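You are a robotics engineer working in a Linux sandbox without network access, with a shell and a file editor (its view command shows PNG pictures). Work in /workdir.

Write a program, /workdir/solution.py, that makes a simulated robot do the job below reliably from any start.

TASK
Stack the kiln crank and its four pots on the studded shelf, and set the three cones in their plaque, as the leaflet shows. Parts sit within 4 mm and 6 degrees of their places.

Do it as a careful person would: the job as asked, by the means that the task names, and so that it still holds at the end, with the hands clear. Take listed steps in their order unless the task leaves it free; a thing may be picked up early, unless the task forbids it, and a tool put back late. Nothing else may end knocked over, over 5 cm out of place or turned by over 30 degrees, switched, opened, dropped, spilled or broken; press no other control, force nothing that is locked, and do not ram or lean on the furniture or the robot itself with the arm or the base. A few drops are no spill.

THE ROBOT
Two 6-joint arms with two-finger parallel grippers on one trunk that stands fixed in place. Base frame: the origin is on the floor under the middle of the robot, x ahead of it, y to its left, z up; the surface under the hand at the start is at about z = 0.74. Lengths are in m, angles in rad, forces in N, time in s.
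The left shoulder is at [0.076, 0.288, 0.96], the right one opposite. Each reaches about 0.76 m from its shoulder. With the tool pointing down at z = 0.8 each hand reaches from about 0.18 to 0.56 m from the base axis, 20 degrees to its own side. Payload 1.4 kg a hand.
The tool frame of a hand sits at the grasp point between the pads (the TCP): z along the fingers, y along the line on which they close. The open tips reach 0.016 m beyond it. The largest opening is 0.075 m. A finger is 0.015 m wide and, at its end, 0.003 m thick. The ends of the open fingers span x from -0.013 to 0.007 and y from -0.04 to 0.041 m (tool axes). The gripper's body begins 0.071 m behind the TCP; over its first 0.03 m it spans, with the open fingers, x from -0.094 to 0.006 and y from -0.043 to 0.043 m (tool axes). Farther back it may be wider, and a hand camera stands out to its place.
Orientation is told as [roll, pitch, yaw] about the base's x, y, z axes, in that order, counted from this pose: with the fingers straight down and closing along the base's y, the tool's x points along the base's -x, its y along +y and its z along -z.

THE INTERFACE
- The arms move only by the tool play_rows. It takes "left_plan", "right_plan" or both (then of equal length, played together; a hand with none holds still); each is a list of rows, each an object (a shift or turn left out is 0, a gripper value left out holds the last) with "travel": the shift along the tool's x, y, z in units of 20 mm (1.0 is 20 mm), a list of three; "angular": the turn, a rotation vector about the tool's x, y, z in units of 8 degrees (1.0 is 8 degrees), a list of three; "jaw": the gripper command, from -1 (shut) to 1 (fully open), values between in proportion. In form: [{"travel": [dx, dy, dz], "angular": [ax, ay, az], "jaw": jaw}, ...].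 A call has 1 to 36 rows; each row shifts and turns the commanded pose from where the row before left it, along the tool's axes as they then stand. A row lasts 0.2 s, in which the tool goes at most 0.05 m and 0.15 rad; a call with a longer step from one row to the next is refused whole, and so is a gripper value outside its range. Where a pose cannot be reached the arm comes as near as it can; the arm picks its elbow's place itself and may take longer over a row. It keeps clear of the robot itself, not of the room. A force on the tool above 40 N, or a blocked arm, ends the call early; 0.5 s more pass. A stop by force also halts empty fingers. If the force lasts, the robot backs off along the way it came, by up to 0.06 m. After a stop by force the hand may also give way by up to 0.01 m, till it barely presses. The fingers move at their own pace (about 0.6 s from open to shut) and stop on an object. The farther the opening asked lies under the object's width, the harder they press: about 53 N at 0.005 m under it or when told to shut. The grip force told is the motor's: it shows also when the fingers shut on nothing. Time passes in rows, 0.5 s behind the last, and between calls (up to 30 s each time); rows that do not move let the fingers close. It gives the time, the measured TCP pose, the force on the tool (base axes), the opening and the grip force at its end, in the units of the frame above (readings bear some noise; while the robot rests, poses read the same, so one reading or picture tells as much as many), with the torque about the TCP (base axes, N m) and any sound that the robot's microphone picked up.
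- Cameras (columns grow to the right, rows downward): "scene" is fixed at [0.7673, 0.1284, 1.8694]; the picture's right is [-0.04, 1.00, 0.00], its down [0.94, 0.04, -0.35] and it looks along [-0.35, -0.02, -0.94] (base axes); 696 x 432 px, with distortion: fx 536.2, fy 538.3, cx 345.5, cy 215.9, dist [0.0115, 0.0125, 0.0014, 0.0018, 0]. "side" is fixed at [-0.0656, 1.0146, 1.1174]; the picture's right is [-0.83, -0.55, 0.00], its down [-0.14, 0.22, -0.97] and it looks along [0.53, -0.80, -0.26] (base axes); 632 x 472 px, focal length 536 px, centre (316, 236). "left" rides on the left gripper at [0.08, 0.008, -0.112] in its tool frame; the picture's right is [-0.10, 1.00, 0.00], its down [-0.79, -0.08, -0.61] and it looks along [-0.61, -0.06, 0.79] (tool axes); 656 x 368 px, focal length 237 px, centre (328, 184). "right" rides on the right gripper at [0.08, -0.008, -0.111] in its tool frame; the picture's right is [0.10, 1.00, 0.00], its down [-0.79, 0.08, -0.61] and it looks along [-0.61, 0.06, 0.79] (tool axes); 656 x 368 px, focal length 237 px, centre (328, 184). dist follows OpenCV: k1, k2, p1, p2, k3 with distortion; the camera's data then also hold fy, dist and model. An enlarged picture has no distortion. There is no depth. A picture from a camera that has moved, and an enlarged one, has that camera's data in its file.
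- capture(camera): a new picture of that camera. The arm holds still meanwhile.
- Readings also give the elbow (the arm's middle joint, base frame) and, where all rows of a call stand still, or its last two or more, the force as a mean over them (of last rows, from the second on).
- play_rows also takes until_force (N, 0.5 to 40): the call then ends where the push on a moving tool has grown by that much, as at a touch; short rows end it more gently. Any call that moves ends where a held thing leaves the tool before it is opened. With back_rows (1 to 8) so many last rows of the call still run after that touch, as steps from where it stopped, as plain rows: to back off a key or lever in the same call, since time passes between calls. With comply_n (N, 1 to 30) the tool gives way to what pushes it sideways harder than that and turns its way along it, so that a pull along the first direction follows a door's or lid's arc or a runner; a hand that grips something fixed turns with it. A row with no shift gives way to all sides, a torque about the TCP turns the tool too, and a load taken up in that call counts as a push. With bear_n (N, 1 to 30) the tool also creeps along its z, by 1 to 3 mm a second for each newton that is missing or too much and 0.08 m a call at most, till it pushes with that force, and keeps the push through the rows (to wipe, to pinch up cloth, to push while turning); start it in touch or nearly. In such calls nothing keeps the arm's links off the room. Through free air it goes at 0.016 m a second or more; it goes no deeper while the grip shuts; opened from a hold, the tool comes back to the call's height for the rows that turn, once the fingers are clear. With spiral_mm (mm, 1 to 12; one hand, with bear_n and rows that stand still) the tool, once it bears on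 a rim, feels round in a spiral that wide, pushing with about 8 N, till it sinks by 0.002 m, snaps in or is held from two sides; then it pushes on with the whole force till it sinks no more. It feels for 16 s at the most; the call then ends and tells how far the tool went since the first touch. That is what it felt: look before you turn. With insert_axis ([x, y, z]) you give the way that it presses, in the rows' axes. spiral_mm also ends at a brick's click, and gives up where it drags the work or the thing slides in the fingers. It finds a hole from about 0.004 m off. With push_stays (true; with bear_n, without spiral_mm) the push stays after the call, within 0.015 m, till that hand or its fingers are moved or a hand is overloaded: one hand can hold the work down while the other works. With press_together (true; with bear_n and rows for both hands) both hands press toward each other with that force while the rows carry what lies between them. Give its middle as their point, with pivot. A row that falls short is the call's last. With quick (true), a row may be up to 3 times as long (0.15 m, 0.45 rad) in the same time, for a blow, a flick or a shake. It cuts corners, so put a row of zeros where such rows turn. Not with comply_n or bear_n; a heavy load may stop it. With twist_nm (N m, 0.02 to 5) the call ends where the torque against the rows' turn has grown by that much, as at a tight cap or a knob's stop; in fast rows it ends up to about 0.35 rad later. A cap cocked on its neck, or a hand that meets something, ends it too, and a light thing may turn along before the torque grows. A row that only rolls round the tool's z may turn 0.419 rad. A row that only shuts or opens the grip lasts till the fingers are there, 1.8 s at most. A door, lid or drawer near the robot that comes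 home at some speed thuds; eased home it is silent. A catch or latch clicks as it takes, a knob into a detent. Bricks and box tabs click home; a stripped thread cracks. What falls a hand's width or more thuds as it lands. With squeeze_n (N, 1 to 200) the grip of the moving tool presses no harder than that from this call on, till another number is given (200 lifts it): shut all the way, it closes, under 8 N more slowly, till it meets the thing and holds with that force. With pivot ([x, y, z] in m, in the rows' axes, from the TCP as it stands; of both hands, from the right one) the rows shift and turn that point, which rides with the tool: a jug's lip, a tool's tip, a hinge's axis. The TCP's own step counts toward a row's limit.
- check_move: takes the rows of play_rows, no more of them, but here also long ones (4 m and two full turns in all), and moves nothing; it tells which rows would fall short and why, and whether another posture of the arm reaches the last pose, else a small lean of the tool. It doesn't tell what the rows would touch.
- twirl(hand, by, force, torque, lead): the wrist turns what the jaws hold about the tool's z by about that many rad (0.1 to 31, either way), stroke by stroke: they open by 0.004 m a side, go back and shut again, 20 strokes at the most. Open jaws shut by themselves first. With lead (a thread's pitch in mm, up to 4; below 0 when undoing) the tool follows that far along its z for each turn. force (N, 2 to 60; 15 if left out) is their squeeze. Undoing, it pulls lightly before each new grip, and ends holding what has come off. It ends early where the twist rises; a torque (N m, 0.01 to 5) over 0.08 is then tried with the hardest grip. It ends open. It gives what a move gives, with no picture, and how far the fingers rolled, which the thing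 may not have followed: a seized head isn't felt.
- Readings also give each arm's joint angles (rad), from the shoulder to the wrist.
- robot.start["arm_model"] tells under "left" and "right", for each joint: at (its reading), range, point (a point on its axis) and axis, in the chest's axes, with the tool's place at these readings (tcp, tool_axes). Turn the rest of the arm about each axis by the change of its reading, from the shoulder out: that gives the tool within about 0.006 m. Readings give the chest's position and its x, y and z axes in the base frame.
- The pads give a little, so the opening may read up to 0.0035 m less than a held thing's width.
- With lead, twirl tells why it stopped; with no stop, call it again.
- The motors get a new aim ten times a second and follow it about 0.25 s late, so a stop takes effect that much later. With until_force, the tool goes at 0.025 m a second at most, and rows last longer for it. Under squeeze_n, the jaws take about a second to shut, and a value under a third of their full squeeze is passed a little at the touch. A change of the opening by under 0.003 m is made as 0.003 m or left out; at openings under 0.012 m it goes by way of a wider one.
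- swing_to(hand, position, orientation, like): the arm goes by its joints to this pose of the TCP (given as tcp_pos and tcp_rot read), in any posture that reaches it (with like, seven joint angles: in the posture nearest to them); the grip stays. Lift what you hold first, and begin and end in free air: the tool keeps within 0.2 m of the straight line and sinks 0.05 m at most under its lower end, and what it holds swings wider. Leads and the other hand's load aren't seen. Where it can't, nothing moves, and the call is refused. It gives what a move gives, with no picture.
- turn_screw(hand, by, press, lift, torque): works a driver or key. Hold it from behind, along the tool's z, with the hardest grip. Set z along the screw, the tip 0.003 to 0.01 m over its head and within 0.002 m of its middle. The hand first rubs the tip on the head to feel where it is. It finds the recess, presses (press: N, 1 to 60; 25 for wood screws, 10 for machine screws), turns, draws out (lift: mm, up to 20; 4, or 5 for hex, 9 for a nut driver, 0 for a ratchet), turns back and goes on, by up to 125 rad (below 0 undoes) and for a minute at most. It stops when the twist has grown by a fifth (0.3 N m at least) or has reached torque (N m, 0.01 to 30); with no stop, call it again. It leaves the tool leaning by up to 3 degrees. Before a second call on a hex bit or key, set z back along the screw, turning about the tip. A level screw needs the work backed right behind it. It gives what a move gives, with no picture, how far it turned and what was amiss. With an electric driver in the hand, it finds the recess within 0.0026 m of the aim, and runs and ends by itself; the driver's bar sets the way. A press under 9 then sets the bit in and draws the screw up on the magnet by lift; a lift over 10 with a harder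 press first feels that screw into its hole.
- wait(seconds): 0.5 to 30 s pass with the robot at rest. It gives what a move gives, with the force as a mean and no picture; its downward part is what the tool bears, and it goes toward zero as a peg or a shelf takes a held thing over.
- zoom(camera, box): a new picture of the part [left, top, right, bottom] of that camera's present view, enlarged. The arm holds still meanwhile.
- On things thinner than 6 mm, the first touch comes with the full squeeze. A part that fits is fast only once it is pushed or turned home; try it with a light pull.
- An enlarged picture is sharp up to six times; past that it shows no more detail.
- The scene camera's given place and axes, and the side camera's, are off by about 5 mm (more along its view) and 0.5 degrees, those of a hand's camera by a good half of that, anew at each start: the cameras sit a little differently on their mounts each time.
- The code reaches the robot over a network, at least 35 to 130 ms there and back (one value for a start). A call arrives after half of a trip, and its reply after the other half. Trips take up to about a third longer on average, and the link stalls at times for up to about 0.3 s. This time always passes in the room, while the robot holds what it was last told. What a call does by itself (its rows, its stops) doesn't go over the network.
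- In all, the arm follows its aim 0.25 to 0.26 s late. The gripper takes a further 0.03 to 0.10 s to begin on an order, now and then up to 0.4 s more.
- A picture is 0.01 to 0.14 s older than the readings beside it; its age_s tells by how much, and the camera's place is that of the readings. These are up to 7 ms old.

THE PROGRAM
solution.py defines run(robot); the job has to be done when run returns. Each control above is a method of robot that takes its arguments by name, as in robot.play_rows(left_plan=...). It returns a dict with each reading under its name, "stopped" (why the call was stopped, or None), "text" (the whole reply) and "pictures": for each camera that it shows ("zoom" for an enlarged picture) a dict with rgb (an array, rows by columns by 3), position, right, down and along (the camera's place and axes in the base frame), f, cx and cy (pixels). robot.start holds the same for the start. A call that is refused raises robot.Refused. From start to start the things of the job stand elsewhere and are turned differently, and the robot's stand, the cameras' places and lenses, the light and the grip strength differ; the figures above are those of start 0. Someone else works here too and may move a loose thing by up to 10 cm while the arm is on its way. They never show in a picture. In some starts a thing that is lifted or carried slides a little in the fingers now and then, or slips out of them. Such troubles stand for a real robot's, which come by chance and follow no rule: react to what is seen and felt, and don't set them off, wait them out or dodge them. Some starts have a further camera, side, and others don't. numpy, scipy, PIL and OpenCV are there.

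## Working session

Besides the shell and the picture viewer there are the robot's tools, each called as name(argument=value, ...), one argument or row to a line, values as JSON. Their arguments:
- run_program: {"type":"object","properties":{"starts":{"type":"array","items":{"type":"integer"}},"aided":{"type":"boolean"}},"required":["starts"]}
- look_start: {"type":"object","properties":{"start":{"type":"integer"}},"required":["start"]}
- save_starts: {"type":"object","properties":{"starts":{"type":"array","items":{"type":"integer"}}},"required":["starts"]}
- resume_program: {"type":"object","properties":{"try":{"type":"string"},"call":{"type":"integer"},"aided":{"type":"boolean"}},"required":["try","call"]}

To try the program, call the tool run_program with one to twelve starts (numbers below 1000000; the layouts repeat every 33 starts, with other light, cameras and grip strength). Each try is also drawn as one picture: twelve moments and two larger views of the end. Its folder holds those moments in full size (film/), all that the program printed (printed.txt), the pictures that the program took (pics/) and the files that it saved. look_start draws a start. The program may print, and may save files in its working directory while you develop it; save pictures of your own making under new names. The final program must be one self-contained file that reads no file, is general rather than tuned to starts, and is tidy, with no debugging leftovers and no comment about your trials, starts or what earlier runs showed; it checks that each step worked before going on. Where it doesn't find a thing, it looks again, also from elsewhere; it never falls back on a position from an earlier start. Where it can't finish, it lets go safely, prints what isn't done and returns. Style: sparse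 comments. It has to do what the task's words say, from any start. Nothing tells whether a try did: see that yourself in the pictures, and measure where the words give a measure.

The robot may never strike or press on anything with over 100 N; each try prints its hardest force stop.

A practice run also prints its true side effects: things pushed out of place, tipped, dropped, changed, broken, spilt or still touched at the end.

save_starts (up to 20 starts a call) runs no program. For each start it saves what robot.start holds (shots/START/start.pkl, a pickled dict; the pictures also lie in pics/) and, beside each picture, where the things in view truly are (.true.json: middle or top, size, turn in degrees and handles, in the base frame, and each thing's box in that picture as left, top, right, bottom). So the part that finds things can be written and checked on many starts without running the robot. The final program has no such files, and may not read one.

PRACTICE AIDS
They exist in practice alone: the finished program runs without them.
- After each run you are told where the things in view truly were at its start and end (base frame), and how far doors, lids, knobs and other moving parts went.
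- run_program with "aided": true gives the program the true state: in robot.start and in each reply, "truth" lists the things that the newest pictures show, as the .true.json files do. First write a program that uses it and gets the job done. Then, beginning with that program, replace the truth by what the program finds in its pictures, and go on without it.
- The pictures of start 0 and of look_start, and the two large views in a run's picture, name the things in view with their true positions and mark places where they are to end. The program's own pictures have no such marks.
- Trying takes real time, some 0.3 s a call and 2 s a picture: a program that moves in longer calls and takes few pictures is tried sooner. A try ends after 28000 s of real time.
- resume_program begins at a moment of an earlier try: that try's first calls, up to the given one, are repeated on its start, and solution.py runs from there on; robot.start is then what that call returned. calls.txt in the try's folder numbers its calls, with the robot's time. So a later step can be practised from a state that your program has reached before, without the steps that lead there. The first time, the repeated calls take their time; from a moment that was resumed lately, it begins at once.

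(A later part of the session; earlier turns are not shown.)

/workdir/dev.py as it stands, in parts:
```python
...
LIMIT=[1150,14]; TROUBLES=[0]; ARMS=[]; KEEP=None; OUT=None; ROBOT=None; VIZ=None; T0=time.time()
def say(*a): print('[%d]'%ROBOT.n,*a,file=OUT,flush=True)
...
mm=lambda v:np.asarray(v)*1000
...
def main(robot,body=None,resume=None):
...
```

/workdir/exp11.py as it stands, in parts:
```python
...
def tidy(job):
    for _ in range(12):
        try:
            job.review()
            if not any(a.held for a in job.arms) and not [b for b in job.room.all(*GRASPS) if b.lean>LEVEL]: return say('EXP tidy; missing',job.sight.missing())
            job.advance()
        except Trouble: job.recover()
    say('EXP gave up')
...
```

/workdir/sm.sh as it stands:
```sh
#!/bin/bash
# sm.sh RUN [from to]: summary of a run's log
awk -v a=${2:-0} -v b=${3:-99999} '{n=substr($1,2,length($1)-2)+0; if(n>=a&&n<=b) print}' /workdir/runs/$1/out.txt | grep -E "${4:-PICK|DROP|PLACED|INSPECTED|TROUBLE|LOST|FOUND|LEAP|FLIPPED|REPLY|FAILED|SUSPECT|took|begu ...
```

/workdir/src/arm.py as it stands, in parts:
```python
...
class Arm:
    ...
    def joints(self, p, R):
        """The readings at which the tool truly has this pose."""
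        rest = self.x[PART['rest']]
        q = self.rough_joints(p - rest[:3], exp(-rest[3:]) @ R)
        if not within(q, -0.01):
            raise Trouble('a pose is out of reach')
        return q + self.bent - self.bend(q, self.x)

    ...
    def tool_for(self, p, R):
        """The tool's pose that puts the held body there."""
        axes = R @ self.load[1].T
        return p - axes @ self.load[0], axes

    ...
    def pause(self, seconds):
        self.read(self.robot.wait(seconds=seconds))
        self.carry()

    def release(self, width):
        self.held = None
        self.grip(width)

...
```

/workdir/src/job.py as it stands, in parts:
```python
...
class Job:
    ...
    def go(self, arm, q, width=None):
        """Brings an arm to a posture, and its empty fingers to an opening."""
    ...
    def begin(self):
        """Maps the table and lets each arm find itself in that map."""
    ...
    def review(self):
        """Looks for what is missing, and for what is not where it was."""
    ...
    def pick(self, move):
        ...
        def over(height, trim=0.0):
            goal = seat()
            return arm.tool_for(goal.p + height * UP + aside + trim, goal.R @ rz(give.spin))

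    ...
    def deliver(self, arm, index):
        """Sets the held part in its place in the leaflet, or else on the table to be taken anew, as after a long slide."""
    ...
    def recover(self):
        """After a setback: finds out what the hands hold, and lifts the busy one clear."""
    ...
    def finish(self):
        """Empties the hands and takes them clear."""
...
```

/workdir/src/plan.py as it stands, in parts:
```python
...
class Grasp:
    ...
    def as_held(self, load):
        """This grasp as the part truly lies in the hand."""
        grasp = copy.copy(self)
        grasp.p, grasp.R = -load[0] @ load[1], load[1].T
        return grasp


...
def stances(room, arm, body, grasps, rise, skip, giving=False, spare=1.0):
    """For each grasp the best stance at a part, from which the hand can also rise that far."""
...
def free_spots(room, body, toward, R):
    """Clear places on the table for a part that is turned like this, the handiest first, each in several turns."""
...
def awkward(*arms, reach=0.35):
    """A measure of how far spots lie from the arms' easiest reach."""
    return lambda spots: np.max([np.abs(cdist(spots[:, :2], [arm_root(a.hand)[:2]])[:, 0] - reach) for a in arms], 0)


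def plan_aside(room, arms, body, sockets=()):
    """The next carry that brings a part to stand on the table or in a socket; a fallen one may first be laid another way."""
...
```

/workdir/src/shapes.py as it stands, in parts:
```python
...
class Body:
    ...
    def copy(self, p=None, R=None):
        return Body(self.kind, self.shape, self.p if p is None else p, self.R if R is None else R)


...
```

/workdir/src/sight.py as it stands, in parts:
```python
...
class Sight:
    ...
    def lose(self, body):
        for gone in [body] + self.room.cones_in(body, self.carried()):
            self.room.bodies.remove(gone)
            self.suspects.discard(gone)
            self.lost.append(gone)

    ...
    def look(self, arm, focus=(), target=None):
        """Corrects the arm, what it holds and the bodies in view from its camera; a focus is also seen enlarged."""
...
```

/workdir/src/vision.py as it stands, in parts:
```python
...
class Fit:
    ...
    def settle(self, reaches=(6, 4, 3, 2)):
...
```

```bash
cd /workdir && cat > exp12.py <<'E'
# dev only: a cone is let go aslant just over the table, then found and set upright by the program's own steps
import sys; sys.path.insert(0,'/workdir')
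import dev; from dev import *
from exp11 import tidy
def spill(job,kind,yaw):
    room=job.room
    job.review()
    job.move=next(filter(None,(plan_aside(room,job.arms,b) for b in room.all(kind))),None)
    if job.move is None: return say('EXP no move',kind)
    job.pick(job.move); arm=job.move.take.arm; body=arm.held; grasp=job.move.take.grasp.as_held(arm.load); opts=[]
    for spot in free_spots(room,body,awkward(arm,reach=0.38),LYING[kind])[::8][:5]:
        for y in (0,0.8,-0.8,1.6,-1.6):
          for d in (0,3.14):
            g=body.copy(spot.at(0.03*UP)*[1,1,0]+(TABLE+0.008)*UP,rz(y+job.move.origin.yaw)@rz(d)@rx(0.4)@rz(-d))
            for s in stances(room,arm,g,[grasp],RISE,[body],True,0.0).values(): opts.append((s.cost,s))
        if opts: break
    if not opts: say('EXP nowhere',kind); return job.deliver(arm,0)
    s=min(opts,key=lambda o:o[0])[1]; over=lambda h:arm.tool_for(s.body.p+h*UP,s.body.R@rz(s.spin))
    job.go(arm,arm.joints(*over(RISE))); job.sight.look(arm); arm.settle(*over(0),0.002,0.002)
    arm.release(min(grasp.width+0.04,OPEN)); say('EXP let go',kind,'at',mm(body.p)); job.sight.lose(body); arm.pause(1); job.recover()
    return True
def run(robot,cases):
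    def body(robot):
        job=Job(robot); job.begin()
        for case in cases:
            try:
                if spill(job,*case): tidy(job)
            except Trouble: job.recover(); tidy(job)
        job.finish()
    dev.LIMIT[:]=[600,30]
    dev.main(robot,body)
E
cat > solution.py <<'E'
import sys; sys.path.insert(0,'/workdir')
import exp12
def run(robot): exp12.run(robot,[('red',0),('purple',0)])
E
python -c "import exp12"
```

```text
(no output)
```

run_program(
  starts=[2,9],
  aided=true,
)

```text
start 2: the program ran to its end; ended at 630 s after 424 calls; force stops 0; side effects: none; picture: runs/044_start2/film.png
truly, at the start (base frame, m): studded kiln shelf middle [0.583, 0.051, 0.752], turned -86.0 degrees; blue sake cup middle [0.667, -0.402, 0.768], turned -82.0 degrees; tall crank pillar middle [0.581, -0.098, 0.785], turned -5.0 degrees; tall crank pillar middle [0.644, -0.131, 0.785], turned -166.0 degrees; tall crank pillar middle [0.538, -0.227, 0.785], turned -93.0 degrees; three-armed setter middle [0.44, 0.272, 0.746], turned -103.0 degrees; pink ramekin middle [0.546, -0.422, 0.755], turned 100.0 degrees; short crank pillar middle [0.657, -0.214, 0.77], turned 107.0 degrees; short crank pillar middle [0.416, -0.095, 0.77], turned 164.0 degrees; short crank pillar middle [0.694, -0.148, 0.77], turned 75.0 degrees; three-armed setter middle [0.634, 0.284, 0.746], turned -90.0 degrees; green ramekin middle [0.465, -0.323, 0.755], turned 67.0 degrees; short crank pillar middle [0.427, 0.014, 0.77], turned 36.0 degrees; short crank pillar middle [0.397, -0.361, 0.77], turned -27.0 degrees; short crank pillar middle [0.669, -0.306, 0.77], turned 144.0 degrees; three-armed setter middle [0.516, 0.484, 0.746], turned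 -109.0 degrees
truly, at the end (base frame, m): studded kiln shelf middle [0.583, 0.051, 0.752], turned -86.0 degrees; blue sake cup middle [0.605, 0.053, 0.784], turned -36.0 degrees; tall crank pillar middle [0.677, 0.058, 0.801], turned 29.0 degrees; tall crank pillar middle [0.564, 0.111, 0.801], turned -132.0 degrees; tall crank pillar middle [0.574, -0.012, 0.801], turned -72.0 degrees; three-armed setter middle [0.44, 0.272, 0.746], turned -103.0 degrees; pink ramekin middle [0.546, -0.422, 0.755], turned 100.0 degrees; short crank pillar middle [0.657, -0.214, 0.77], turned 107.0 degrees; short crank pillar middle [0.416, -0.095, 0.77], turned 164.0 degrees; short crank pillar middle [0.694, -0.148, 0.77], turned 75.0 degrees; three-armed setter middle [0.634, 0.284, 0.746], turned -90.0 degrees; green ramekin middle [0.465, -0.323, 0.755], turned 67.0 degrees; short crank pillar middle [0.427, 0.014, 0.77], turned 36.0 degrees; short crank pillar middle [0.397, -0.361, 0.77], turned -27.0 degrees; short crank pillar middle [0.669, -0.306, 0.77], turned 144.0 degrees; three-armed setter middle [0.516, 0.484, 0.746], turned -109.0 degrees

start 9: the program ran to its end; ended at 298 s after 128 calls; force stops 0; side effects: crank cone red broken; picture: runs/044_start9/film.png
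truly, at the start (base frame, m): studded kiln shelf middle [0.561, 0.257, 0.752], turned -89.0 degrees; blue sake cup middle [0.562, -0.083, 0.768], turned 45.0 degrees; tall crank pillar middle [0.41, 0.225, 0.785], turned 39.0 degrees; tall crank pillar middle [0.612, 0.119, 0.785], turned -159.0 degrees; tall crank pillar middle [0.51, 0.116, 0.785], turned 161.0 degrees; three-armed setter middle [0.427, 0.458, 0.746], turned -87.0 degrees; pink ramekin middle [0.669, -0.209, 0.755], turned -86.0 degrees; short crank pillar middle [0.512, 0.005, 0.77], turned -100.0 degrees; short crank pillar middle [0.381, -0.126, 0.77], turned -116.0 degrees; short crank pillar middle [0.361, 0.15, 0.77], turned -172.0 degrees; three-armed setter middle [0.636, 0.478, 0.746], turned -116.0 degrees; green ramekin middle [0.487, -0.209, 0.755], turned 152.0 degrees; short crank pillar middle [0.556, 0.069, 0.77], turned -20.0 degrees; short crank pillar middle [0.389, 0.29, 0.77], turned -108.0 degrees; short crank pillar middle [0.363, 0.233, 0.77], turned 23.0 degrees; three-armed setter middle [0.399, 0.657, 0.746], turned 43.0 degrees
truly, at the end (base frame, m): studded kiln shelf middle [0.561, 0.257, 0.752], turned -89.0 degrees; blue sake cup middle [0.562, -0.083, 0.768], turned 45.0 degrees; tall crank pillar middle [0.41, 0.225, 0.785], turned 39.0 degrees; tall crank pillar middle [0.612, 0.119, 0.785], turned -159.0 degrees; tall crank pillar middle [0.51, 0.116, 0.785], turned 161.0 degrees; three-armed setter middle [0.427, 0.458, 0.746], turned -87.0 degrees; pink ramekin middle [0.669, -0.209, 0.755], turned -86.0 degrees; short crank pillar middle [0.512, 0.005, 0.77], turned -100.0 degrees; short crank pillar middle [0.381, -0.126, 0.77], turned -116.0 degrees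; short crank pillar middle [0.361, 0.15, 0.77], turned -172.0 degrees; three-armed setter middle [0.636, 0.478, 0.746], turned -116.0 degrees; green ramekin middle [0.487, -0.209, 0.755], turned 152.0 degrees; short crank pillar middle [0.556, 0.069, 0.77], turned -20.0 degrees; short crank pillar middle [0.389, 0.29, 0.77], turned -108.0 degrees; short crank pillar middle [0.363, 0.233, 0.77], turned 23.0 degrees; three-armed setter middle [0.399, 0.657, 0.746], turned 43.0 degrees
```

```bash
cd /workdir && for r in 044_start2 044_start9; do echo == $r; ./sm.sh $r 0 9999 "EXP|PICK|TROUBLE|LOST|FOUND|REPLY|Error|grip|PLACED"; done
```

```text
== 044_start2
[28] PICK red right [433.8 -228.7 745.1] -> [433.7 -228.2 745.1] tilt 41 pt [0. -1.5 42. ] cost 0.0+0.0
[39] grip 7.9 25.9
[46] EXP let go red at [423.7 -440.9 747.5]
[46] LOST red [423.7 -440.9 747.5]
[51] FOUND red [411.8 -439. 748.7] lean 90
[51] PICK blue right [666.9 -404.9 740. ] -> [600.3 49.6 756. ] tilt 50 pt [0. 0. 38.] cost 0.5+0.0
[61] grip 51.4 26.6
[67] TROUBLE the blue has slid in the fingers
[83] PLACED blue [60.7 -453.9 -16. ] vs shelf [457.5 20.4 0. ] yaw 0.0 t=157
[83] PICK blue right [661. -404.3 740. ] -> [600.3 49.6 756. ] tilt 54 pt [0. 0. 38.] cost 1.7+0.0
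[93] grip 50.6 27.9
[111] PLACED blue [-0.7 1.2 0. ] vs shelf [-0.7 -0.7 16. ] yaw -0.0 t=196
[111] PICK tall left [577.8 -101. 740. ] -> [672.1 56.3 756. ] tilt 54 pt [0. 0. 56.] cost 0.0+0.0
[124] grip 24.0 28.2
[141] PLACED tall [0.5 -0.5 0. ] vs shelf [0.7 72.5 16. ] yaw -0.0 t=247
[141] PICK tall left [535.9 -230.5 740. ] -> [569.7 -14.8 756. ] tilt 65 pt [0. 0. 56.] cost 0.4+0.1
[154] grip 24.0 27.7
[155] REPLY stopped in row 5 (left hand): the held thing left the tool; the commanded pose is now the measured one ['stopped in row 5 (left hand):the held thing left the 
[155] TROUBLE the left arm was stopped: stopped in row 5 (left hand): the held thing left the tool; the commanded pose is now the measured one
[156] LOST tall [540.2 -233.8 788.4]
[171] FOUND tall [538.4 -233.3 740. ] lean 0
[173] PICK tall right [538.8 -233.5 740. ] -> [570. -14.8 756. ] tilt 41 pt [0. 0. 56.] cost 1.0+0.0
[183] grip 24.0 26.3
[200] PLACED tall [-0. 0.2 0. ] vs shelf [62. -35.8 16. ] yaw 0.0 t=348
[200] PICK tall right [640.9 -133.1 740. ] -> [559.6 109.2 756. ] tilt 54 pt [0. 0. 56.] cost 1.0+0.0
[210] grip 24.0 27.4
[238] PLACED tall [-0.7 0.3 0. ] vs shelf [-62.8 -36.3 16. ] yaw 0.0 t=416
[238] EXP gave up
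[238] PICK purple right [444.9 -193.4 745.1] -> [434.1 -227.8 745.1] tilt 41 pt [0. -1.5 42. ] cost 0.0+0.0
[249] grip 7.9 35.3
[256] EXP let go purple at [374.1 -42. 748.4]
[256] LOST purple [374.1 -42. 748.4]
[261] FOUND purple [370.5 -36.8 744.3] lean 92
[261] PICK purple left [370.5 -36.8 744.3] -> [395.2 474.3 744.3] tilt 78 pt [0. 2.3 24. ] cost 0.0+0.2
[277] REPLY stopped in row 1 (left hand): the held thing left the tool; the commanded pose is now the measured one ['stopped in row 1 (left hand):the held thing left the 
[277] grip 0.0 5.7
[278] TROUBLE the fingers closed to 0.000 m on the purple
[280] PICK purple left [371.7 -35.9 744.3] -> [395.2 474.3 744.3] tilt 78 pt [0. 2.3 24. ] cost 0.0+0.2
[290] grip 9.4 19.8
[291] REPLY stopped in row 4 (left hand): the held thing left the tool; the commanded pose is now the measured one ['stopped in row 4 (left hand):the held thing left the 
[291] TROUBLE the left arm was stopped: stopped in row 4 (left hand): the held thing left the tool; the commanded pose is now the measured one
[292] LOST purple [371.5 -35.5 764.4]
[295] FOUND purple [373.4 -36.8 744.3] lean 92
[295] PICK purple left [373.4 -36.8 744.3] -> [395.2 474.3 744.3] tilt 78 pt [0. 2.3 24. ] cost 0.0+0.2
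[306] grip 6.5 17.8
[307] REPLY stopped in row 4 (left hand): the held thing left the tool; the commanded pose is now the measured one ['stopped in row 4 (left hand):the held thing left the 
[307] TROUBLE the left arm was stopped: stopped in row 4 (left hand): the held thing left the tool; the commanded pose is now the measured one
[308] LOST purple [372.2 -37.4 769.3]
[311] FOUND purple [373.6 -37. 744.3] lean 92
[311] PICK purple left [373.6 -37. 744.3] -> [395.2 474.3 744.3] tilt 78 pt [0. 2.3 24. ] cost 0.0+0.2
[322] grip 3.4 16.7
[323] TROUBLE the fingers closed to 0.003 m on the purple
[325] PICK purple left [373.8 -37.4 744.3] -> [395.2 474.3 744.3] tilt 78 pt [0. 2.3 24. ] cost 0.0+0.2
[335] grip 0.0 2.1
[336] TROUBLE the fingers closed to 0.000 m on the purple
[338] PICK purple left [374.2 -37.8 744.3] -> [395.2 474.3 744.3] tilt 78 pt [0. 2. 32.] cost 0.0+0.2
[348] grip 0.0 11.4
[349] TROUBLE the fingers closed to 0.000 m on the purple
[351] PICK purple left [375.4 -38.9 744.3] -> [395.2 474.3 744.3] tilt 78 pt [0. 2. 32.] cost 0.1+0.2
[361] grip 2.4 17.3
[362] TROUBLE the fingers closed to 0.002 m on the purple
[364] PICK purple left [377.3 -40.8 744.3] -> [395.2 474.3 744.3] tilt 78 pt [0. 2. 32.] cost 0.1+0.2
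[374] grip 0.0 43.5
[375] TROUBLE the fingers closed to 0.000 m on the purple
[377] PICK purple left [378. -41.3 744.3] -> [395.2 474.3 744.3] tilt 78 pt [0. 2. 32.] cost 0.1+0.2
[387] grip 2.9 16.6
[388] TROUBLE the fingers closed to 0.003 m on the purple
[390] PICK purple left [378.4 -42.5 744.3] -> [395.2 474.3 744.3] tilt 78 pt [0. 2.3 24. ] cost 0.1+0.2
[401] REPLY stopped in row 1 (left hand): the held thing left the tool; the commanded pose is now the measured one ['stopped in row 1 (left hand):the held thing left the 
[401] grip 0.0 18.8
[402] TROUBLE the fingers closed to 0.000 m on the purple
[404] PICK purple left [379. -42.7 744.3] -> [395.2 474.3 744.3] tilt 78 pt [0. 2.3 24. ] cost 0.2+0.2
[407] TROUBLE the purple has shifted
[409] PICK purple left [361.7 -47.6 744.3] -> [395.2 474.3 744.3] tilt 78 pt [0. 2.3 24. ] cost 0.1+0.2
[419] REPLY stopped in row 1 (left hand): the held thing left the tool; the commanded pose is now the measured one ['stopped in row 1 (left hand):the held thing left the 
[419] grip 0.0 29.7
[420] TROUBLE the fingers closed to 0.000 m on the purple
[422] EXP gave up
== 044_start9
[13] FOUND rack [436.3 57. 740. ] lean 0
[13] FOUND red [434.9 20.9 745.1] lean 0
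[13] FOUND teal [441.7 92.6 745.1] lean 0
[13] FOUND purple [438.3 56.8 745.1] lean 0
[15] FOUND plaque [365.7 41.7 740. ] lean 0
[26] PICK red right [434.5 20.9 745.1] -> [434.7 21. 745.1] tilt 41 pt [0. -1.5 42. ] cost 0.0+0.0
[38] grip 7.8 35.2
[45] EXP let go red at [437.5 -67.1 748.4]
[45] LOST red [437.5 -67.1 748.4]
[50] FOUND red [445.7 -72.9 744.3] lean 92
[50] PICK red left [445.7 -72.9 744.3] -> [379.8 -33.3 744.3] tilt 125 pt [0. 2.3 24. ] cost 0.1+0.0
[64] grip 9.5 27.6
[67] TROUBLE there is no place for the red
[69] TROUBLE there is no place for the red
[71] TROUBLE there is no place for the red
[72] TROUBLE there is no place for the red
[73] TROUBLE there is no place for the red
[74] TROUBLE there is no place for the red
[75] TROUBLE there is no place for the red
[76] TROUBLE there is no place for the red
[77] TROUBLE there is no place for the red
[78] TROUBLE there is no place for the red
[79] TROUBLE there is no place for the red
[80] EXP gave up
[80] PICK purple right [438.4 56.9 745.1] -> [435.1 20.8 745.1] tilt 41 pt [0. -1.5 42. ] cost 0.0+0.0
[95] grip 7.8 32.1
[102] EXP let go purple at [375.5 -242.6 747.6]
[102] LOST purple [375.5 -242.6 747.6]
[107] FOUND purple [371. -235.6 744.3] lean 92
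[107] TROUBLE there is no place for the red
[109] TROUBLE there is no place for the red
[111] TROUBLE there is no place for the red
[112] TROUBLE there is no place for the red
[113] TROUBLE there is no place for the red
[114] TROUBLE there is no place for the red
[115] TROUBLE there is no place for the red
[116] TROUBLE there is no place for the red
[117] TROUBLE there is no place for the red
[118] TROUBLE there is no place for the red
[119] TROUBLE there is no place for the red
[120] TROUBLE there is no place for the red
[121] EXP gave up
[127] REPLY None ['heard:crash']
```

```bash
cd /workdir && ./sm.sh 044_start9 62 68 "." ; ./sm.sh 044_start9 117 130 "."; tail -12 runs/044_start9/calls.txt | cut -c1-250; cat src/arm.py
```

```text
[62] shift miss [0.9 0.5 1. ] [2.2 -3.6 5.1] F [-2.1 1.7 0.4]
[62] settle [0.9 0.5 1. ] in 1
[63] shift miss [-0.8 0.3 -2. ] [1.3 4.5 -1.3] F [2.5 -2.7 0.2]
[64] grip 9.5 27.6
[65] shift miss [0.3 0.8 1.8] [0.6 2.5 -0.1] F [1.4 -0.9 -0.2]
[67] noflip red 1 0.53/204->0.29/169
[67] look l [0.5 0.1 0.1 0.7 -1.1 0.2] 0.81/1244 red [0.5 -0.1 0. 2.7 -2.4 -2.2] 0.54/208 3s
[67] TROUBLE there is no place for the red
[117] TROUBLE there is no place for the red
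[118] TROUBLE there is no place for the red
[119] TROUBLE there is no place for the red
[120] TROUBLE there is no place for the red
[121] EXP gave up
[126] shift miss [-4.4 -0.8 0.1] [1.8 -5.4 0.8] F [-0.3 -0.2 1.2]
[126] release at [47.1 665.5 743.7] force [-0.3 -0.2 1.2]
[127] REPLY None ['heard:crash']
[127] jump [-0.1 0.3 -0.8]
[128] took 293s
117 252.3 s wait
118 254.4 s wait
119 256.5 s wait
120 258.5 s wait
121 260.6 s wait
122 268.5 s play_rows
123 271.3 s play_rows
124 279.1 s play_rows
125 286.9 s play_rows
126 292.5 s play_rows
127 293.5 s play_rows
128 298.3 s play_rows
from vision import *

OPEN, EMPTY = 0.075, 0.003
BLOCKS = {
    'zero': ([0] * 6, [0.025, 0.02, 0.02, 0.03, 0.03, 0.04]),
    'base': ([0] * 5, [0.015, 0.015, 0.008, 0.015, 0.015]),
    'mount': ([0] * 6, [0.003] * 3 + [0.005] * 3),
    'sag': ([0.0007, 0.0006, 0.0045, 0.01], [0.0006, 0.0006, 0.003, 0.005]),
    'lash': ([0.0018, 0.0006, 0.0004, 0.0004, 0.0004, 0.0005], [0.0008] + [0.0003] * 5),
    'rest': ([0] * 6, [0.0006] * 3 + [0.0012] * 3),
}
ENDS = np.cumsum([0] + [len(m) for m, _ in BLOCKS.values()])
PART = {name: slice(a, b) for name, a, b in zip(BLOCKS, ENDS, ENDS[1:])}
MEANS, SIZES = (np.concatenate(column).astype(float) for column in zip(*BLOCKS.values()))
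JITTER = np.array([0.0003] * 3 + [0.0007] * 3)
STICTION = np.array([0.0013, 0.0058, 0.0025, 0.002, 0.0017, 0.0015])  # how far each joint trails its aim
STIFFNESS = np.array([80.0, 80, 90, 10, 10, 10])
MASSES = {'setter': 0.17, 'blue': 0.083, 'pink': 0.065, 'green': 0.065, 'yellow': 0.055, 'plaque': 0.06, 'tall': 0.06,
          'short': 0.033}


class Trouble(Exception):
    """A step did not work."""


def weight_torques(points, axes, p, R):
    masses = [(1.4, (points[1] + points[2]) / 2), (1.0, (points[2] + points[3]) / 2), (0.45, points[3]),
              (0.4, points[4] + 0.02 * R[:, 2]), (0.7, p + R @ [-0.044, 0, -0.09])]
    out = []
    for j in range(1, 5):
        moment = sum(m * (c - points[j]) for m, c in masses[j - 1:])
        out.append(9.81 * (moment[0] * axes[j][1] - moment[1] * axes[j][0]))
    return np.array(out)


def finger_balls():
    """Balls over one finger: x, distance from its pad, z and radius."""
    rows = []
    for z, far, r in ((0.0148, -0.007, 0.0015), (0.01, -0.013, 0.002), (0.004, -0.017, 0.0025), (-0.004, -0.023, 0.003),
                      (-0.012, -0.03, 0.004), (-0.022, -0.039, 0.006), (-0.034, -0.052, 0.009), (-0.047, -0.072, 0.012),
                      (-0.061, -0.097, 0.0145)):
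        first, last = 0.007 - r + 0.1 * r, far + r
        rows += [(x, r, z, r) for x in np.linspace(first, last, 2 + int((first - last) / (0.004 + 1.2 * r)))]
    return np.array(rows)


PADS = finger_balls()
PALM = np.array([(x, y, -0.08, 0.016) for x in np.linspace(-0.084, -0.004, 5) for y in (-0.029, 0, 0.029)]
                + [(-0.08, 0, -0.103, 0.024), (-0.044, 0, -0.11, 0.034), (-0.044, 0, -0.135, 0.034)])
STICK = np.array([(x, 0.1 * x, -0.121, 0.011) for x in (0.01, 0.028, 0.046, 0.062)] + [(0.086, 0.008, -0.119, 0.018)])
HAND_BALLS = 2 * len(PADS) + len(PALM) + len(STICK)


def own_gap(hand, balls):
    """The gap between the hand and its own arm's foot and upper arm, for sets of balls."""
    foot = np.broadcast_to(np.r_[arm_root(hand) - 0.05 * UP, 0.055], (len(balls), 1, 4))
    mine = np.concatenate([foot, balls[:, HAND_BALLS + 11:HAND_BALLS + 16]], 1)[:, None]
    outer = balls[:, [0, len(PADS), HAND_BALLS - 1, HAND_BALLS - 3], None]
    return (np.linalg.norm(outer[..., :3] - mine[..., :3], axis=-1) - outer[..., 3] - mine[..., 3]).min((1, 2))


class Arm:
    """Moves one arm, and learns from its camera where the hand truly is (a Kalman filter over the arm's faults)."""

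    def __init__(self, robot, hand):
        self.robot, self.hand = robot, hand
        self.x, self.P = MEANS.copy(), np.diag(SIZES ** 2)
        self.slack = self.droop = np.zeros(6)
        self.q = read_joints(hand, robot.start)
        self.read(robot.start)
        self.aim, self.seen_at = self.q.copy(), self.q.copy()
        picture = robot.start['pictures'][hand]
        eye, (p, R) = eye_of(picture), fk(hand, self.q)
        self.lens = lens_of(picture)
        self.camera = (R.T @ (eye.p - p), R.T @ eye.R)
        self.held = self.load = self.gripped = self.stopped = None
        self.bearing = False

    def read(self, reply):
        q = read_joints(self.hand, reply)
        p, R = fk(self.hand, q)
        miss = np.r_[reply[self.hand + '_tcp_pos'] - p, log(read_rot(reply[self.hand + '_tcp_rot']) @ R.T)]
        w = np.array([8.0] * 3 + [1.0] * 3)
        J = jacobian(self.hand, q) * w[:, None]
        q = q + np.linalg.solve(J.T @ J + 0.3 * np.eye(6), J.T @ (miss * w))
        self.take_up(q)
        self.refresh()
        self.width, self.squeeze = reply[self.hand + '_width'], reply[self.hand + '_finger_force']
        self.force = np.array(reply.get(self.hand + '_mean force', reply[self.hand + '_force']))

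    def take_up(self, q):
        self.slack = np.clip(self.slack - (q - self.q) / (MEANS[PART['lash']] + 0.0005), -1, 1)
        self.q = q

    def bend(self, q, x):
        d = x[PART['zero']] + x[PART['lash']] * self.slack
        d[1:5] += x[PART['sag']] * weight_torques(*chain(self.hand, q))
        return d

    def frame(self, x):
        """The turn and shift from the arm's own frame to the room's."""
        base, root = x[PART['base']], arm_root(self.hand)
        turn = exp([base[3], base[4], 0.0])
        return turn, root + base[:3] - turn @ root

    def refresh(self):
        self.bent, self.stand = self.bend(self.q, self.x), self.frame(self.x)

    def pose(self, q):
        """The tool's pose at other readings, with the arm bent as it is now."""
        (p, R), (turn, shift) = fk(self.hand, q + self.bent), self.stand
        return turn @ p + shift, turn @ R

    def balls(self, q, width, loaded=False):
        """For many readings, the tool's places and balls over the hand and the arm."""
        (_, shoulder, elbow, wrist, centre, _), axes, p, R = chain(self.hand, q + self.bent)
        hand = np.tile(np.vstack([PADS, PADS, PALM, STICK * [1, SIDE[self.hand], 1, 1]]), (len(q), 1, 1))
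        hand[:, :2 * len(PADS), 1] += np.reshape(width, (-1, 1)) / 2
        hand[:, :len(PADS), 1] *= -1
        links = [centre + k * axes[4] for k in (0, 0.045, 0.078)] + [(centre + wrist) / 2]
        links += [*np.linspace(wrist, elbow, 7), *np.linspace(elbow, shoulder, 6)[1:]]
        pts = [hand[..., :3] @ R.swapaxes(1, 2) + p[:, None], np.stack(links, 1)]
        radii = [hand[0, :, 3], np.r_[0.038, 0.038, 0.038, np.full(len(links) - 3, 0.045)]]
        if loaded and self.held is not None:
            cover = self.held.shape.cover
            pts.append((cover[:, :3] @ self.load[1].T + self.load[0]) @ R.swapaxes(1, 2) + p[:, None])
            radii.append(cover[:, 3])
        turn, shift = self.stand
        pts = np.concatenate(pts, 1) @ turn.T + shift
        return p @ turn.T + shift, np.dstack([pts, np.tile(np.concatenate(radii), (len(q), 1))])

    def detours(self, q, ways=1):
        """Postures over one, and behind it or in more ways round it."""
        p, R = self.pose(q)
        back = unit((arm_root(self.hand) - p) * [1, 1, 0])
        moves = [up * UP for up in (0.03, 0.07, 0.12, 0.19)]
        moves += [up * UP + r * rz(k * 2 * math.pi / ways) @ back for k in range(ways)
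                  for up, r in ((0.02, 0.06), (0.07, 0.07), (0.14, 0.08), (0.04, 0.14))]
        return [d for d in self.rough_joints(p + moves, R) if within(d, 0.03)]

    def drawn_in(self, az, r, z, tilt):
        return self.rough_joints(arm_root(self.hand) * [1, 1, 0] + rz(az) @ [r, 0, z], tool_rot(az, tilt))

    def havens(self):
        """Postures near the arm's foot, to pass through."""
        found = (self.drawn_in(az, *rest) for az in np.arange(-1.6, 1.7, 0.4)
                 for rest in ((0.3, 0.9, 0.2), (0.42, 0.9, 0.4), (0.24, 1.0, 0.2), (0.38, 1.04, 0.6), (0.3, 1.18, 0.8)))
        return [q for q in found if within(q, 0.03)]

    def tool(self, x=None):
        x = self.x if x is None else x
        p, R = fk(self.hand, self.q + self.bend(self.q, x))
        (turn, shift), rest = self.frame(x), x[PART['rest']]
        return turn @ p + shift + rest[:3], exp(rest[3:]) @ turn @ R

    def lens_pose(self, x=None):
        """The camera's pose in the tool's frame."""
        mount = (self.x if x is None else x)[PART['mount']]
        return self.camera[0] + mount[:3], exp(mount[3:]) @ self.camera[1]

    def eye(self, x=None):
        (p, R), (at, axes) = self.tool(x), self.lens_pose(x)
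        return Eye(p + R @ at, R @ axes)

    def rough_joints(self, p, R):
        turn, shift = self.stand
        return ik(self.hand, (p - shift) @ turn, turn.T @ R) - self.bent

    def joints(self, p, R):
        """The readings at which the tool truly has this pose."""
        rest = self.x[PART['rest']]
        q = self.rough_joints(p - rest[:3], exp(-rest[3:]) @ R)
        if not within(q, -0.01):
            raise Trouble('a pose is out of reach')
        return q + self.bent - self.bend(q, self.x)

    def expect(self):
        """The camera pose that the model expects, a square root of its covariance, and its slopes."""
        keep, rest = math.exp(-np.abs(self.q - self.seen_at).max() / 0.4), PART['rest']
        self.seen_at = self.q.copy()
        self.x[rest] *= keep
        self.P[rest] *= keep
        self.P[:, rest] *= keep
        self.P[rest, rest] += np.diag((1 - keep ** 2) * SIZES[rest] ** 2)
        eye, J = self.eye(), []
        for step in np.eye(len(self.x)) * 1e-5:
            other = self.eye(self.x + step)
            J.append(np.r_[other.p - eye.p, log(other.R @ eye.R.T)] / 1e-5)
        J = np.array(J).T
        return eye, np.linalg.cholesky(J @ self.P @ J.T + np.diag(JITTER ** 2)), J

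    def learn(self, J, root, twist, covariance):
        S = root @ root.T
        gain = self.P @ J.T @ np.linalg.inv(S)
        self.x = self.x + gain @ twist
        self.P = self.P - gain @ (S - covariance) @ gain.T
        self.refresh()

    def hold(self, body, anew=True):
        """Notes where a body lies in the hand; anew, also as the place where it was gripped."""
        p, R = self.tool()
        self.held, self.load = body, (R.T @ (body.p - p), R.T @ body.R)
        self.gripped = self.load if anew else self.gripped

    def centre(self, point, across):
        """The pads square the held body: one of its points comes between them, one of its axes across them."""
        at, axes = self.load
        middle = (at + axes @ point) * [1, 0, 1]
        axes = exp(np.cross(axes @ across, [0, 1, 0])) @ axes
        self.load = self.gripped = (middle - axes @ point, axes)

    def carry(self):
        if self.held is not None:
            p, R = self.tool()
            self.held.p, self.held.R = p + R @ self.load[0], R @ self.load[1]

    def tool_for(self, p, R):
        """The tool's pose that puts the held body there."""
        axes = R @ self.load[1].T
        return p - axes @ self.load[0], axes

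    def burden(self, q):
        """How far the joints give under the weight that the hand bears."""
        if self.held is None or not self.bearing:
            return 0.0
        points, axes, p, R = chain(self.hand, q)
        middle = p + R @ (self.load[0] + self.load[1] @ self.held.shape.solids[0].middle)
        return MASSES.get(self.held.kind, 0) * (np.cross(middle - points, 9.81 * UP) * axes).sum(1) / STIFFNESS

    def play(self, aims, **options):
        """Sends joint aims as rows; without any, one row that stands still."""
        poses, rows = [fk(self.hand, q) for q in [self.aim] + aims], []
        for (p0, A), (p1, B) in zip(poses, poses[1:]):
            turn = log(A.T @ B)
            n = math.ceil(max(np.linalg.norm(p1 - p0) / 0.048, np.linalg.norm(turn) / 0.145, 0.5))
            rows += [{'travel': ((p1 - p0) @ A @ exp(k * turn / n) / n / 0.02).tolist(),
                      'angular': (np.degrees(turn / n) / 8).tolist()} for k in range(n)]
        rows = rows or [{'jaw': options.pop('jaw')}]
        for first in range(0, len(rows), 36):
            try:
                reply = self.robot.play_rows(**{self.hand + '_plan': rows[first:first + 36]}, **options)
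            except self.robot.Refused as refusal:
                raise Trouble(f'a move of the {self.hand} arm was refused: {refusal}')
            self.stopped = reply['stopped'] or next((key for key in reply if 'out of reach' in key), None)
            if self.stopped:
                break
        for q in () if self.stopped else aims[:-1]:
            self.take_up(q - aims[-1] + read_joints(self.hand, reply))
        self.read(reply)
        self.aim = self.q.copy() if self.stopped else aims[-1] if aims else self.aim
        self.carry()

    def follow(self, path, pace=1.0, eased=True, gain=0.7, **options):
        """Moves the joints through waypoints, aiming ahead by their friction, load and droop."""
        aims, q = [], self.q
        for goal in path:
            lead = self.droop + self.burden(goal) + STICTION * np.clip((goal - q) / 0.002, -1, 1)
            (p0, A), (p1, B) = fk(self.hand, q), fk(self.hand, goal)
            size = max(np.abs(goal - q).max() / 0.1, np.linalg.norm(p1 - p0) / 0.035, np.linalg.norm(log(A.T @ B)) / 0.11)
            t = np.linspace(0, 1, math.ceil(size / pace * (1 + 0.5 * eased) + 0.001) + 1 + 2 * eased)[bool(aims):]
            aims += [np.clip(q + (goal - q) * s + lead, LOW, HIGH) for s in (t * t * (3 - 2 * t) if eased else t)]
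            q = goal
        self.play(aims, **options)
        if self.stopped:
            raise Trouble(f'the {self.hand} arm was stopped: {self.stopped}')
        self.droop = np.clip(self.droop + gain * (q - self.q), -0.06, 0.06)
        if self.held is not None and self.width < EMPTY:
            raise Trouble(f'the {self.held.kind} has slipped out')

    def grip(self, width, squeeze=200):
        self.play([], jaw=float(np.clip(2 * width / OPEN - 1, -1, 1)), squeeze_n=squeeze)

    def pause(self, seconds):
        self.read(self.robot.wait(seconds=seconds))
        self.carry()

    def release(self, width):
        self.held = None
        self.grip(width)

    def shift(self, p, R, pace=0.4, gain=0.45, **options):
        """A straight move to a true pose."""
        p0, A = self.tool()
        n = max(1, math.ceil(max(np.linalg.norm(p - p0) / 0.012, np.linalg.norm(log(R @ A.T)) / 0.04)))
        path = [self.joints(p0 + (p - p0) * k / n, exp(log(R @ A.T) * k / n) @ A) for k in range(1, n + 1)]
        self.follow(path, pace, False, gain, **options)

    def settle(self, p, R, slack=0.001, upright=0.0015, point=(0, 0, 0), tries=6):
        """Nudges the arm till a point of the tool stands where that pose puts it, or is held up; returns the miss."""
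        before = -math.inf
        for left in range(tries, -1, -1):
            at, axes = self.tool()
            miss = p + R @ point - at - axes @ point
            there = math.hypot(*miss[:2]) < slack and abs(miss[2]) < upright and np.linalg.norm(log(R @ axes.T)) < 0.012
            if there or left == 0 or 0.8 * before > miss[2] < -0.0025 > before:
                return miss
            before = miss[2]
            self.shift(p, R)
```

View /workdir/runs/044_start9/film.png

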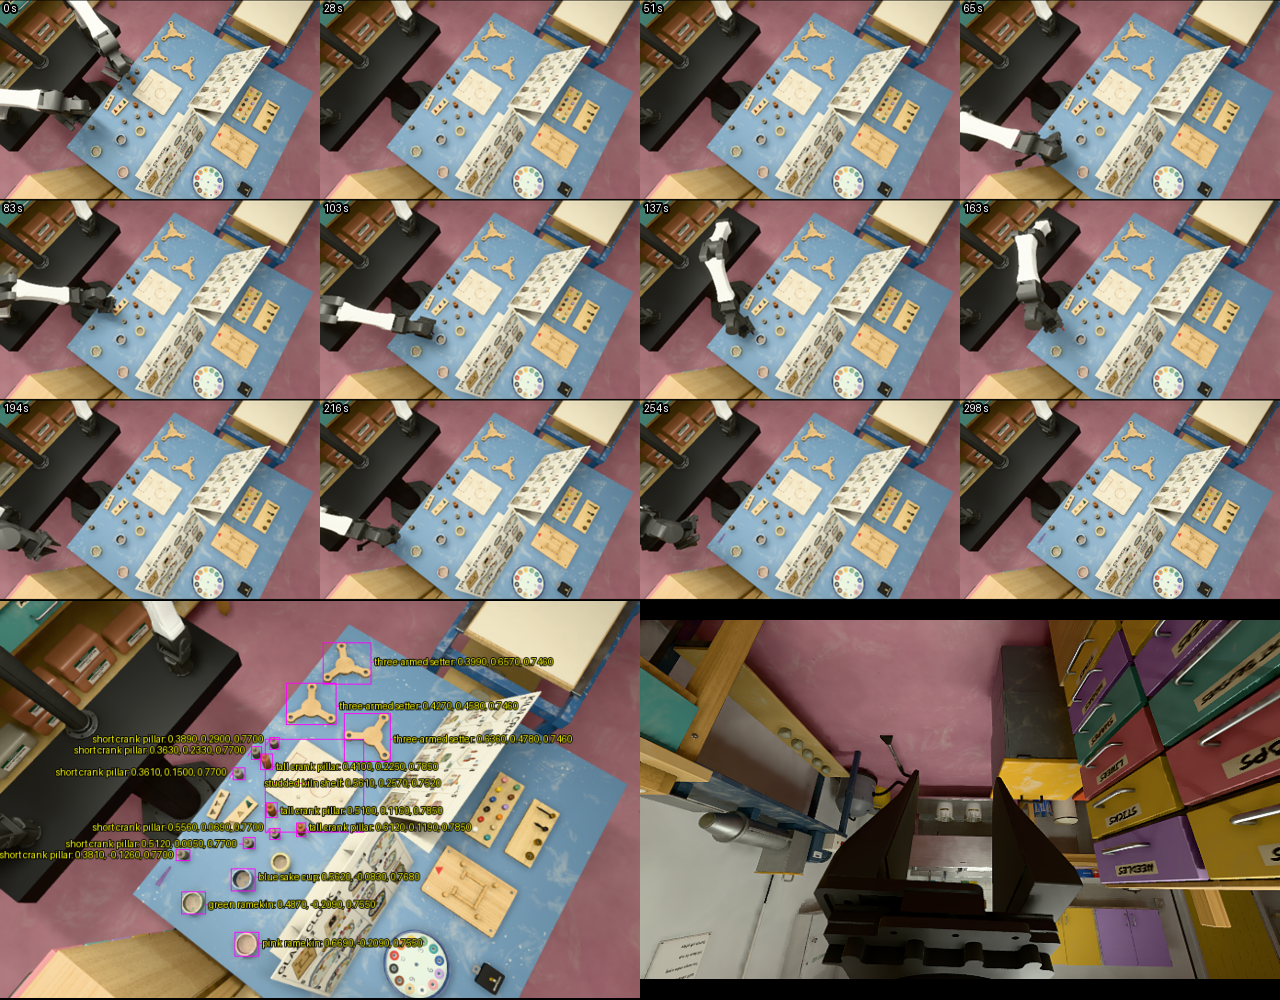

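```bash
cd /workdir && cp -r src bak/ctx14b_pinch_src 2>/dev/null; for f in runs/0{2,3}*/out.txt; do n=$(grep -c " PICK " $f); [ $n -gt 12 ] && echo $f $n $(grep -E "LOST" $f | awk '{print $3}' | tr '\n' ' '); done | cut -c1-150; echo; cat runs/0{2,3}*/out.txt | grep " PICK " | awk '{print $3}' | sort | uniq -c; cat runs/0{2,3}*/out.txt | grep -A4 -E "REPLY.*left the tool" | grep LOST | awk '{print $3}' | sort | uniq -c; grep -n "cone\|CONES" src/shapes.py
```

```text
runs/023_start13/out.txt 23
runs/023_start4/out.txt 20
runs/024_start11/out.txt 23
runs/024_start12/out.txt 23
runs/024_start14/out.txt 25 red red
runs/024_start15/out.txt 21
runs/024_start16/out.txt 24 setter short short short short short short setter setter setter
runs/024_start17/out.txt 23
runs/024_start18/out.txt 23
runs/024_start20/out.txt 22 setter
runs/024_start21/out.txt 24 blue
runs/024_start22/out.txt 21
runs/027_start16/out.txt 17 blue setter pink setter short setter short short pink short setter setter short setter short short setter short setter set
runs/028_start25/out.txt 26 yellow
runs/028_start26/out.txt 30 short
runs/028_start27/out.txt 24 green short
runs/028_start28/out.txt 24 tall tall
runs/028_start30/out.txt 27 short setter
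runs/030_start14/out.txt 18 tall short
runs/030_start16/out.txt 27 short green
runs/030_start25/out.txt 22 yellow
runs/030_start29/out.txt 25 tall tall setter short short short short short setter short short short short short short short short short short short sh
runs/030_start30/out.txt 19 short short short setter
runs/030_start31/out.txt 23 pink short
runs/030_start6/out.txt 24 plaque

     40 blue
     45 green
     44 pink
     39 plaque
     20 purple
     22 red
     86 setter
    173 short
    110 tall
     20 teal
     34 yellow
      2 setter
227:def make_cone(height=0.06, foot=0.00866, tip=0.00375):
304:    'red': make_cone(),
```

```bash
cd /workdir && ./sm.sh 024_start14 0 9999 "PICK (red|teal)|LOST|FOUND|TROUBLE|REPLY|PLACED red" | tail -14; cat runs/0{2,3}*/out.txt | grep -A3 -E "left the tool|slipped out" | grep -E "LOST" | awk '{print $3}' | sort | uniq -c; echo; cat runs/0{2,3}*/out.txt | grep -E "TROUBLE" | cut -d' ' -f3-9 | sort | uniq -c | sort -rn | head -30; sed -n 220,245p src/shapes.py; sed -n 275,306p src/shapes.py
```

```text
[868] TROUBLE the red has shifted
[870] PICK red left [419.7 -100.9 740. ] -> [450.1 234.9 761.1] tilt 46 pt [0. -1.5 32. ] cost 3.8+0.5
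[903] PLACED red [0.7 0.2 0. ] vs shelf [-26.9 -97.2 21.1] yaw -2.5 t=2530
[916] PICK teal left [423.7 25.4 745.1] -> [450.9 206.6 761.1] tilt 41 pt [0. -1.5 42. ] cost 2.7+1.3
[920] TROUBLE the teal has shifted
[922] PICK teal right [419.6 26.7 745.1] -> [450.6 206.2 761.1] tilt 65 pt [0. -1.5 42. ] cost 3.8+1.1
[979] TROUBLE the teal does not go home
[1027] TROUBLE the teal does not go home
[1041] TROUBLE the stack has come apart
[1043] TROUBLE there is no place for the teal
[1045] TROUBLE there is no place for the teal
[1047] TROUBLE there is no place for the teal
[1048] TROUBLE there is no place for the teal
[1049] TROUBLE there is no place for the teal
      3 setter

     31 no arm can bring a short part
     20 the left camera does not show what
     18 the short is not where it was
     13 the left arm was stopped: dev drop
     12 the tall has slid in the fingers
      8 the setter is not where it was
      7 no arm can bring a tall part
      6 the plaque has shifted
      5 there is no place for the teal
      5 the right arm was stopped: dev drop
      4 the tall is not where it was
      4 no arm can bring a plaque part
      4 no arm can bring a pink part
      3 the red is not where it was
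      2 the teal does not go home
      2 the red has shifted
      2 the red does not go home
      2 the purple has shifted
      2 the pink is not where it was
      2 the left arm was stopped: stopped in
      2 the blue is not where it was
      2 a pose is out of reach
      1 the yellow is not where it was
      1 the yellow has shifted
      1 the teal has shifted
      1 the tall has shifted
      1 the tall does not go home
      1 the stack has come apart
      1 the setter has slipped out
      1 the red has slid in the fingers
        if label:
            corners = np.insert(oblong(*label[:2], (x, label[2])), 1, -hy - 0.0003, axis=1)
            for k in range(4):
                s.line(corners[k - 1], corners[k], trim=0.0005)
    return s.done()


def make_cone(height=0.06, foot=0.00866, tip=0.00375):
    s = Shape()
    low, high = polygon(foot, 3, -math.pi / 2), polygon(tip, 3, -math.pi / 2)
    s.prism(low, 0, height, high)
    s.outline(low, 0)
    s.outline(high, height, trim=0.0005)
    for a, b in zip(lifted(low, 0), lifted(high, height)):
        s.ridge(a, b, s.solids[0].planes, lambda facing: facing.min() < 0 < facing.max() or facing.min() > 0.3)
    return s.done()


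def finger_corners(width, side, rows):
    return np.array([(x, side * (width / 2 + t), z) for x, t, z in rows])


def make_finger_edges(width):
    s = Shape()
    for side in (-1, 1):
        c = finger_corners(width, side, FINGER_EDGES)
        self.kind, self.shape = kind, shape
        self.p, self.R = np.array(p, float), np.eye(3) if R is None else np.array(R, float)
        self.doubt = np.zeros(6)

    @property
    def yaw(self):
        return math.atan2(self.R[1, 0], self.R[0, 0])

    @property
    def lean(self):
        return math.acos(min(self.R[2, 2], 1.0))

    def at(self, local):
        return np.asarray(local) @ self.R.T + self.p

    def local(self, pts):
        return (np.asarray(pts) - self.p) @ self.R

    def copy(self, p=None, R=None):
        return Body(self.kind, self.shape, self.p if p is None else p, self.R if R is None else R)


SHAPES = {
    'shelf': make_shelf(), 'setter': make_setter(), 'tall': make_pillar(0.07), 'short': make_pillar(0.04),
    'blue': make_pot(0.0561, 0.027, 0.0228, 0.0255, 0.0033, 0.0015),
    'pink': make_pot(0.0301, 0.0281, 0.024, 0.0255, 0.0024, 0.0015),
    'yellow': make_bowl(),
    'plaque': make_holder(0.045, 0.0151, 0.0159, 0.028, 0.01005, (0.0108, 0.0033, 0.0085)),
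    'rack': make_holder(0.055, 0.02, 0.0158, 0.036, 0.0106),
    'red': make_cone(),
}
SHAPES.update(green=SHAPES['pink'], teal=SHAPES['red'], purple=SHAPES['red'])
```

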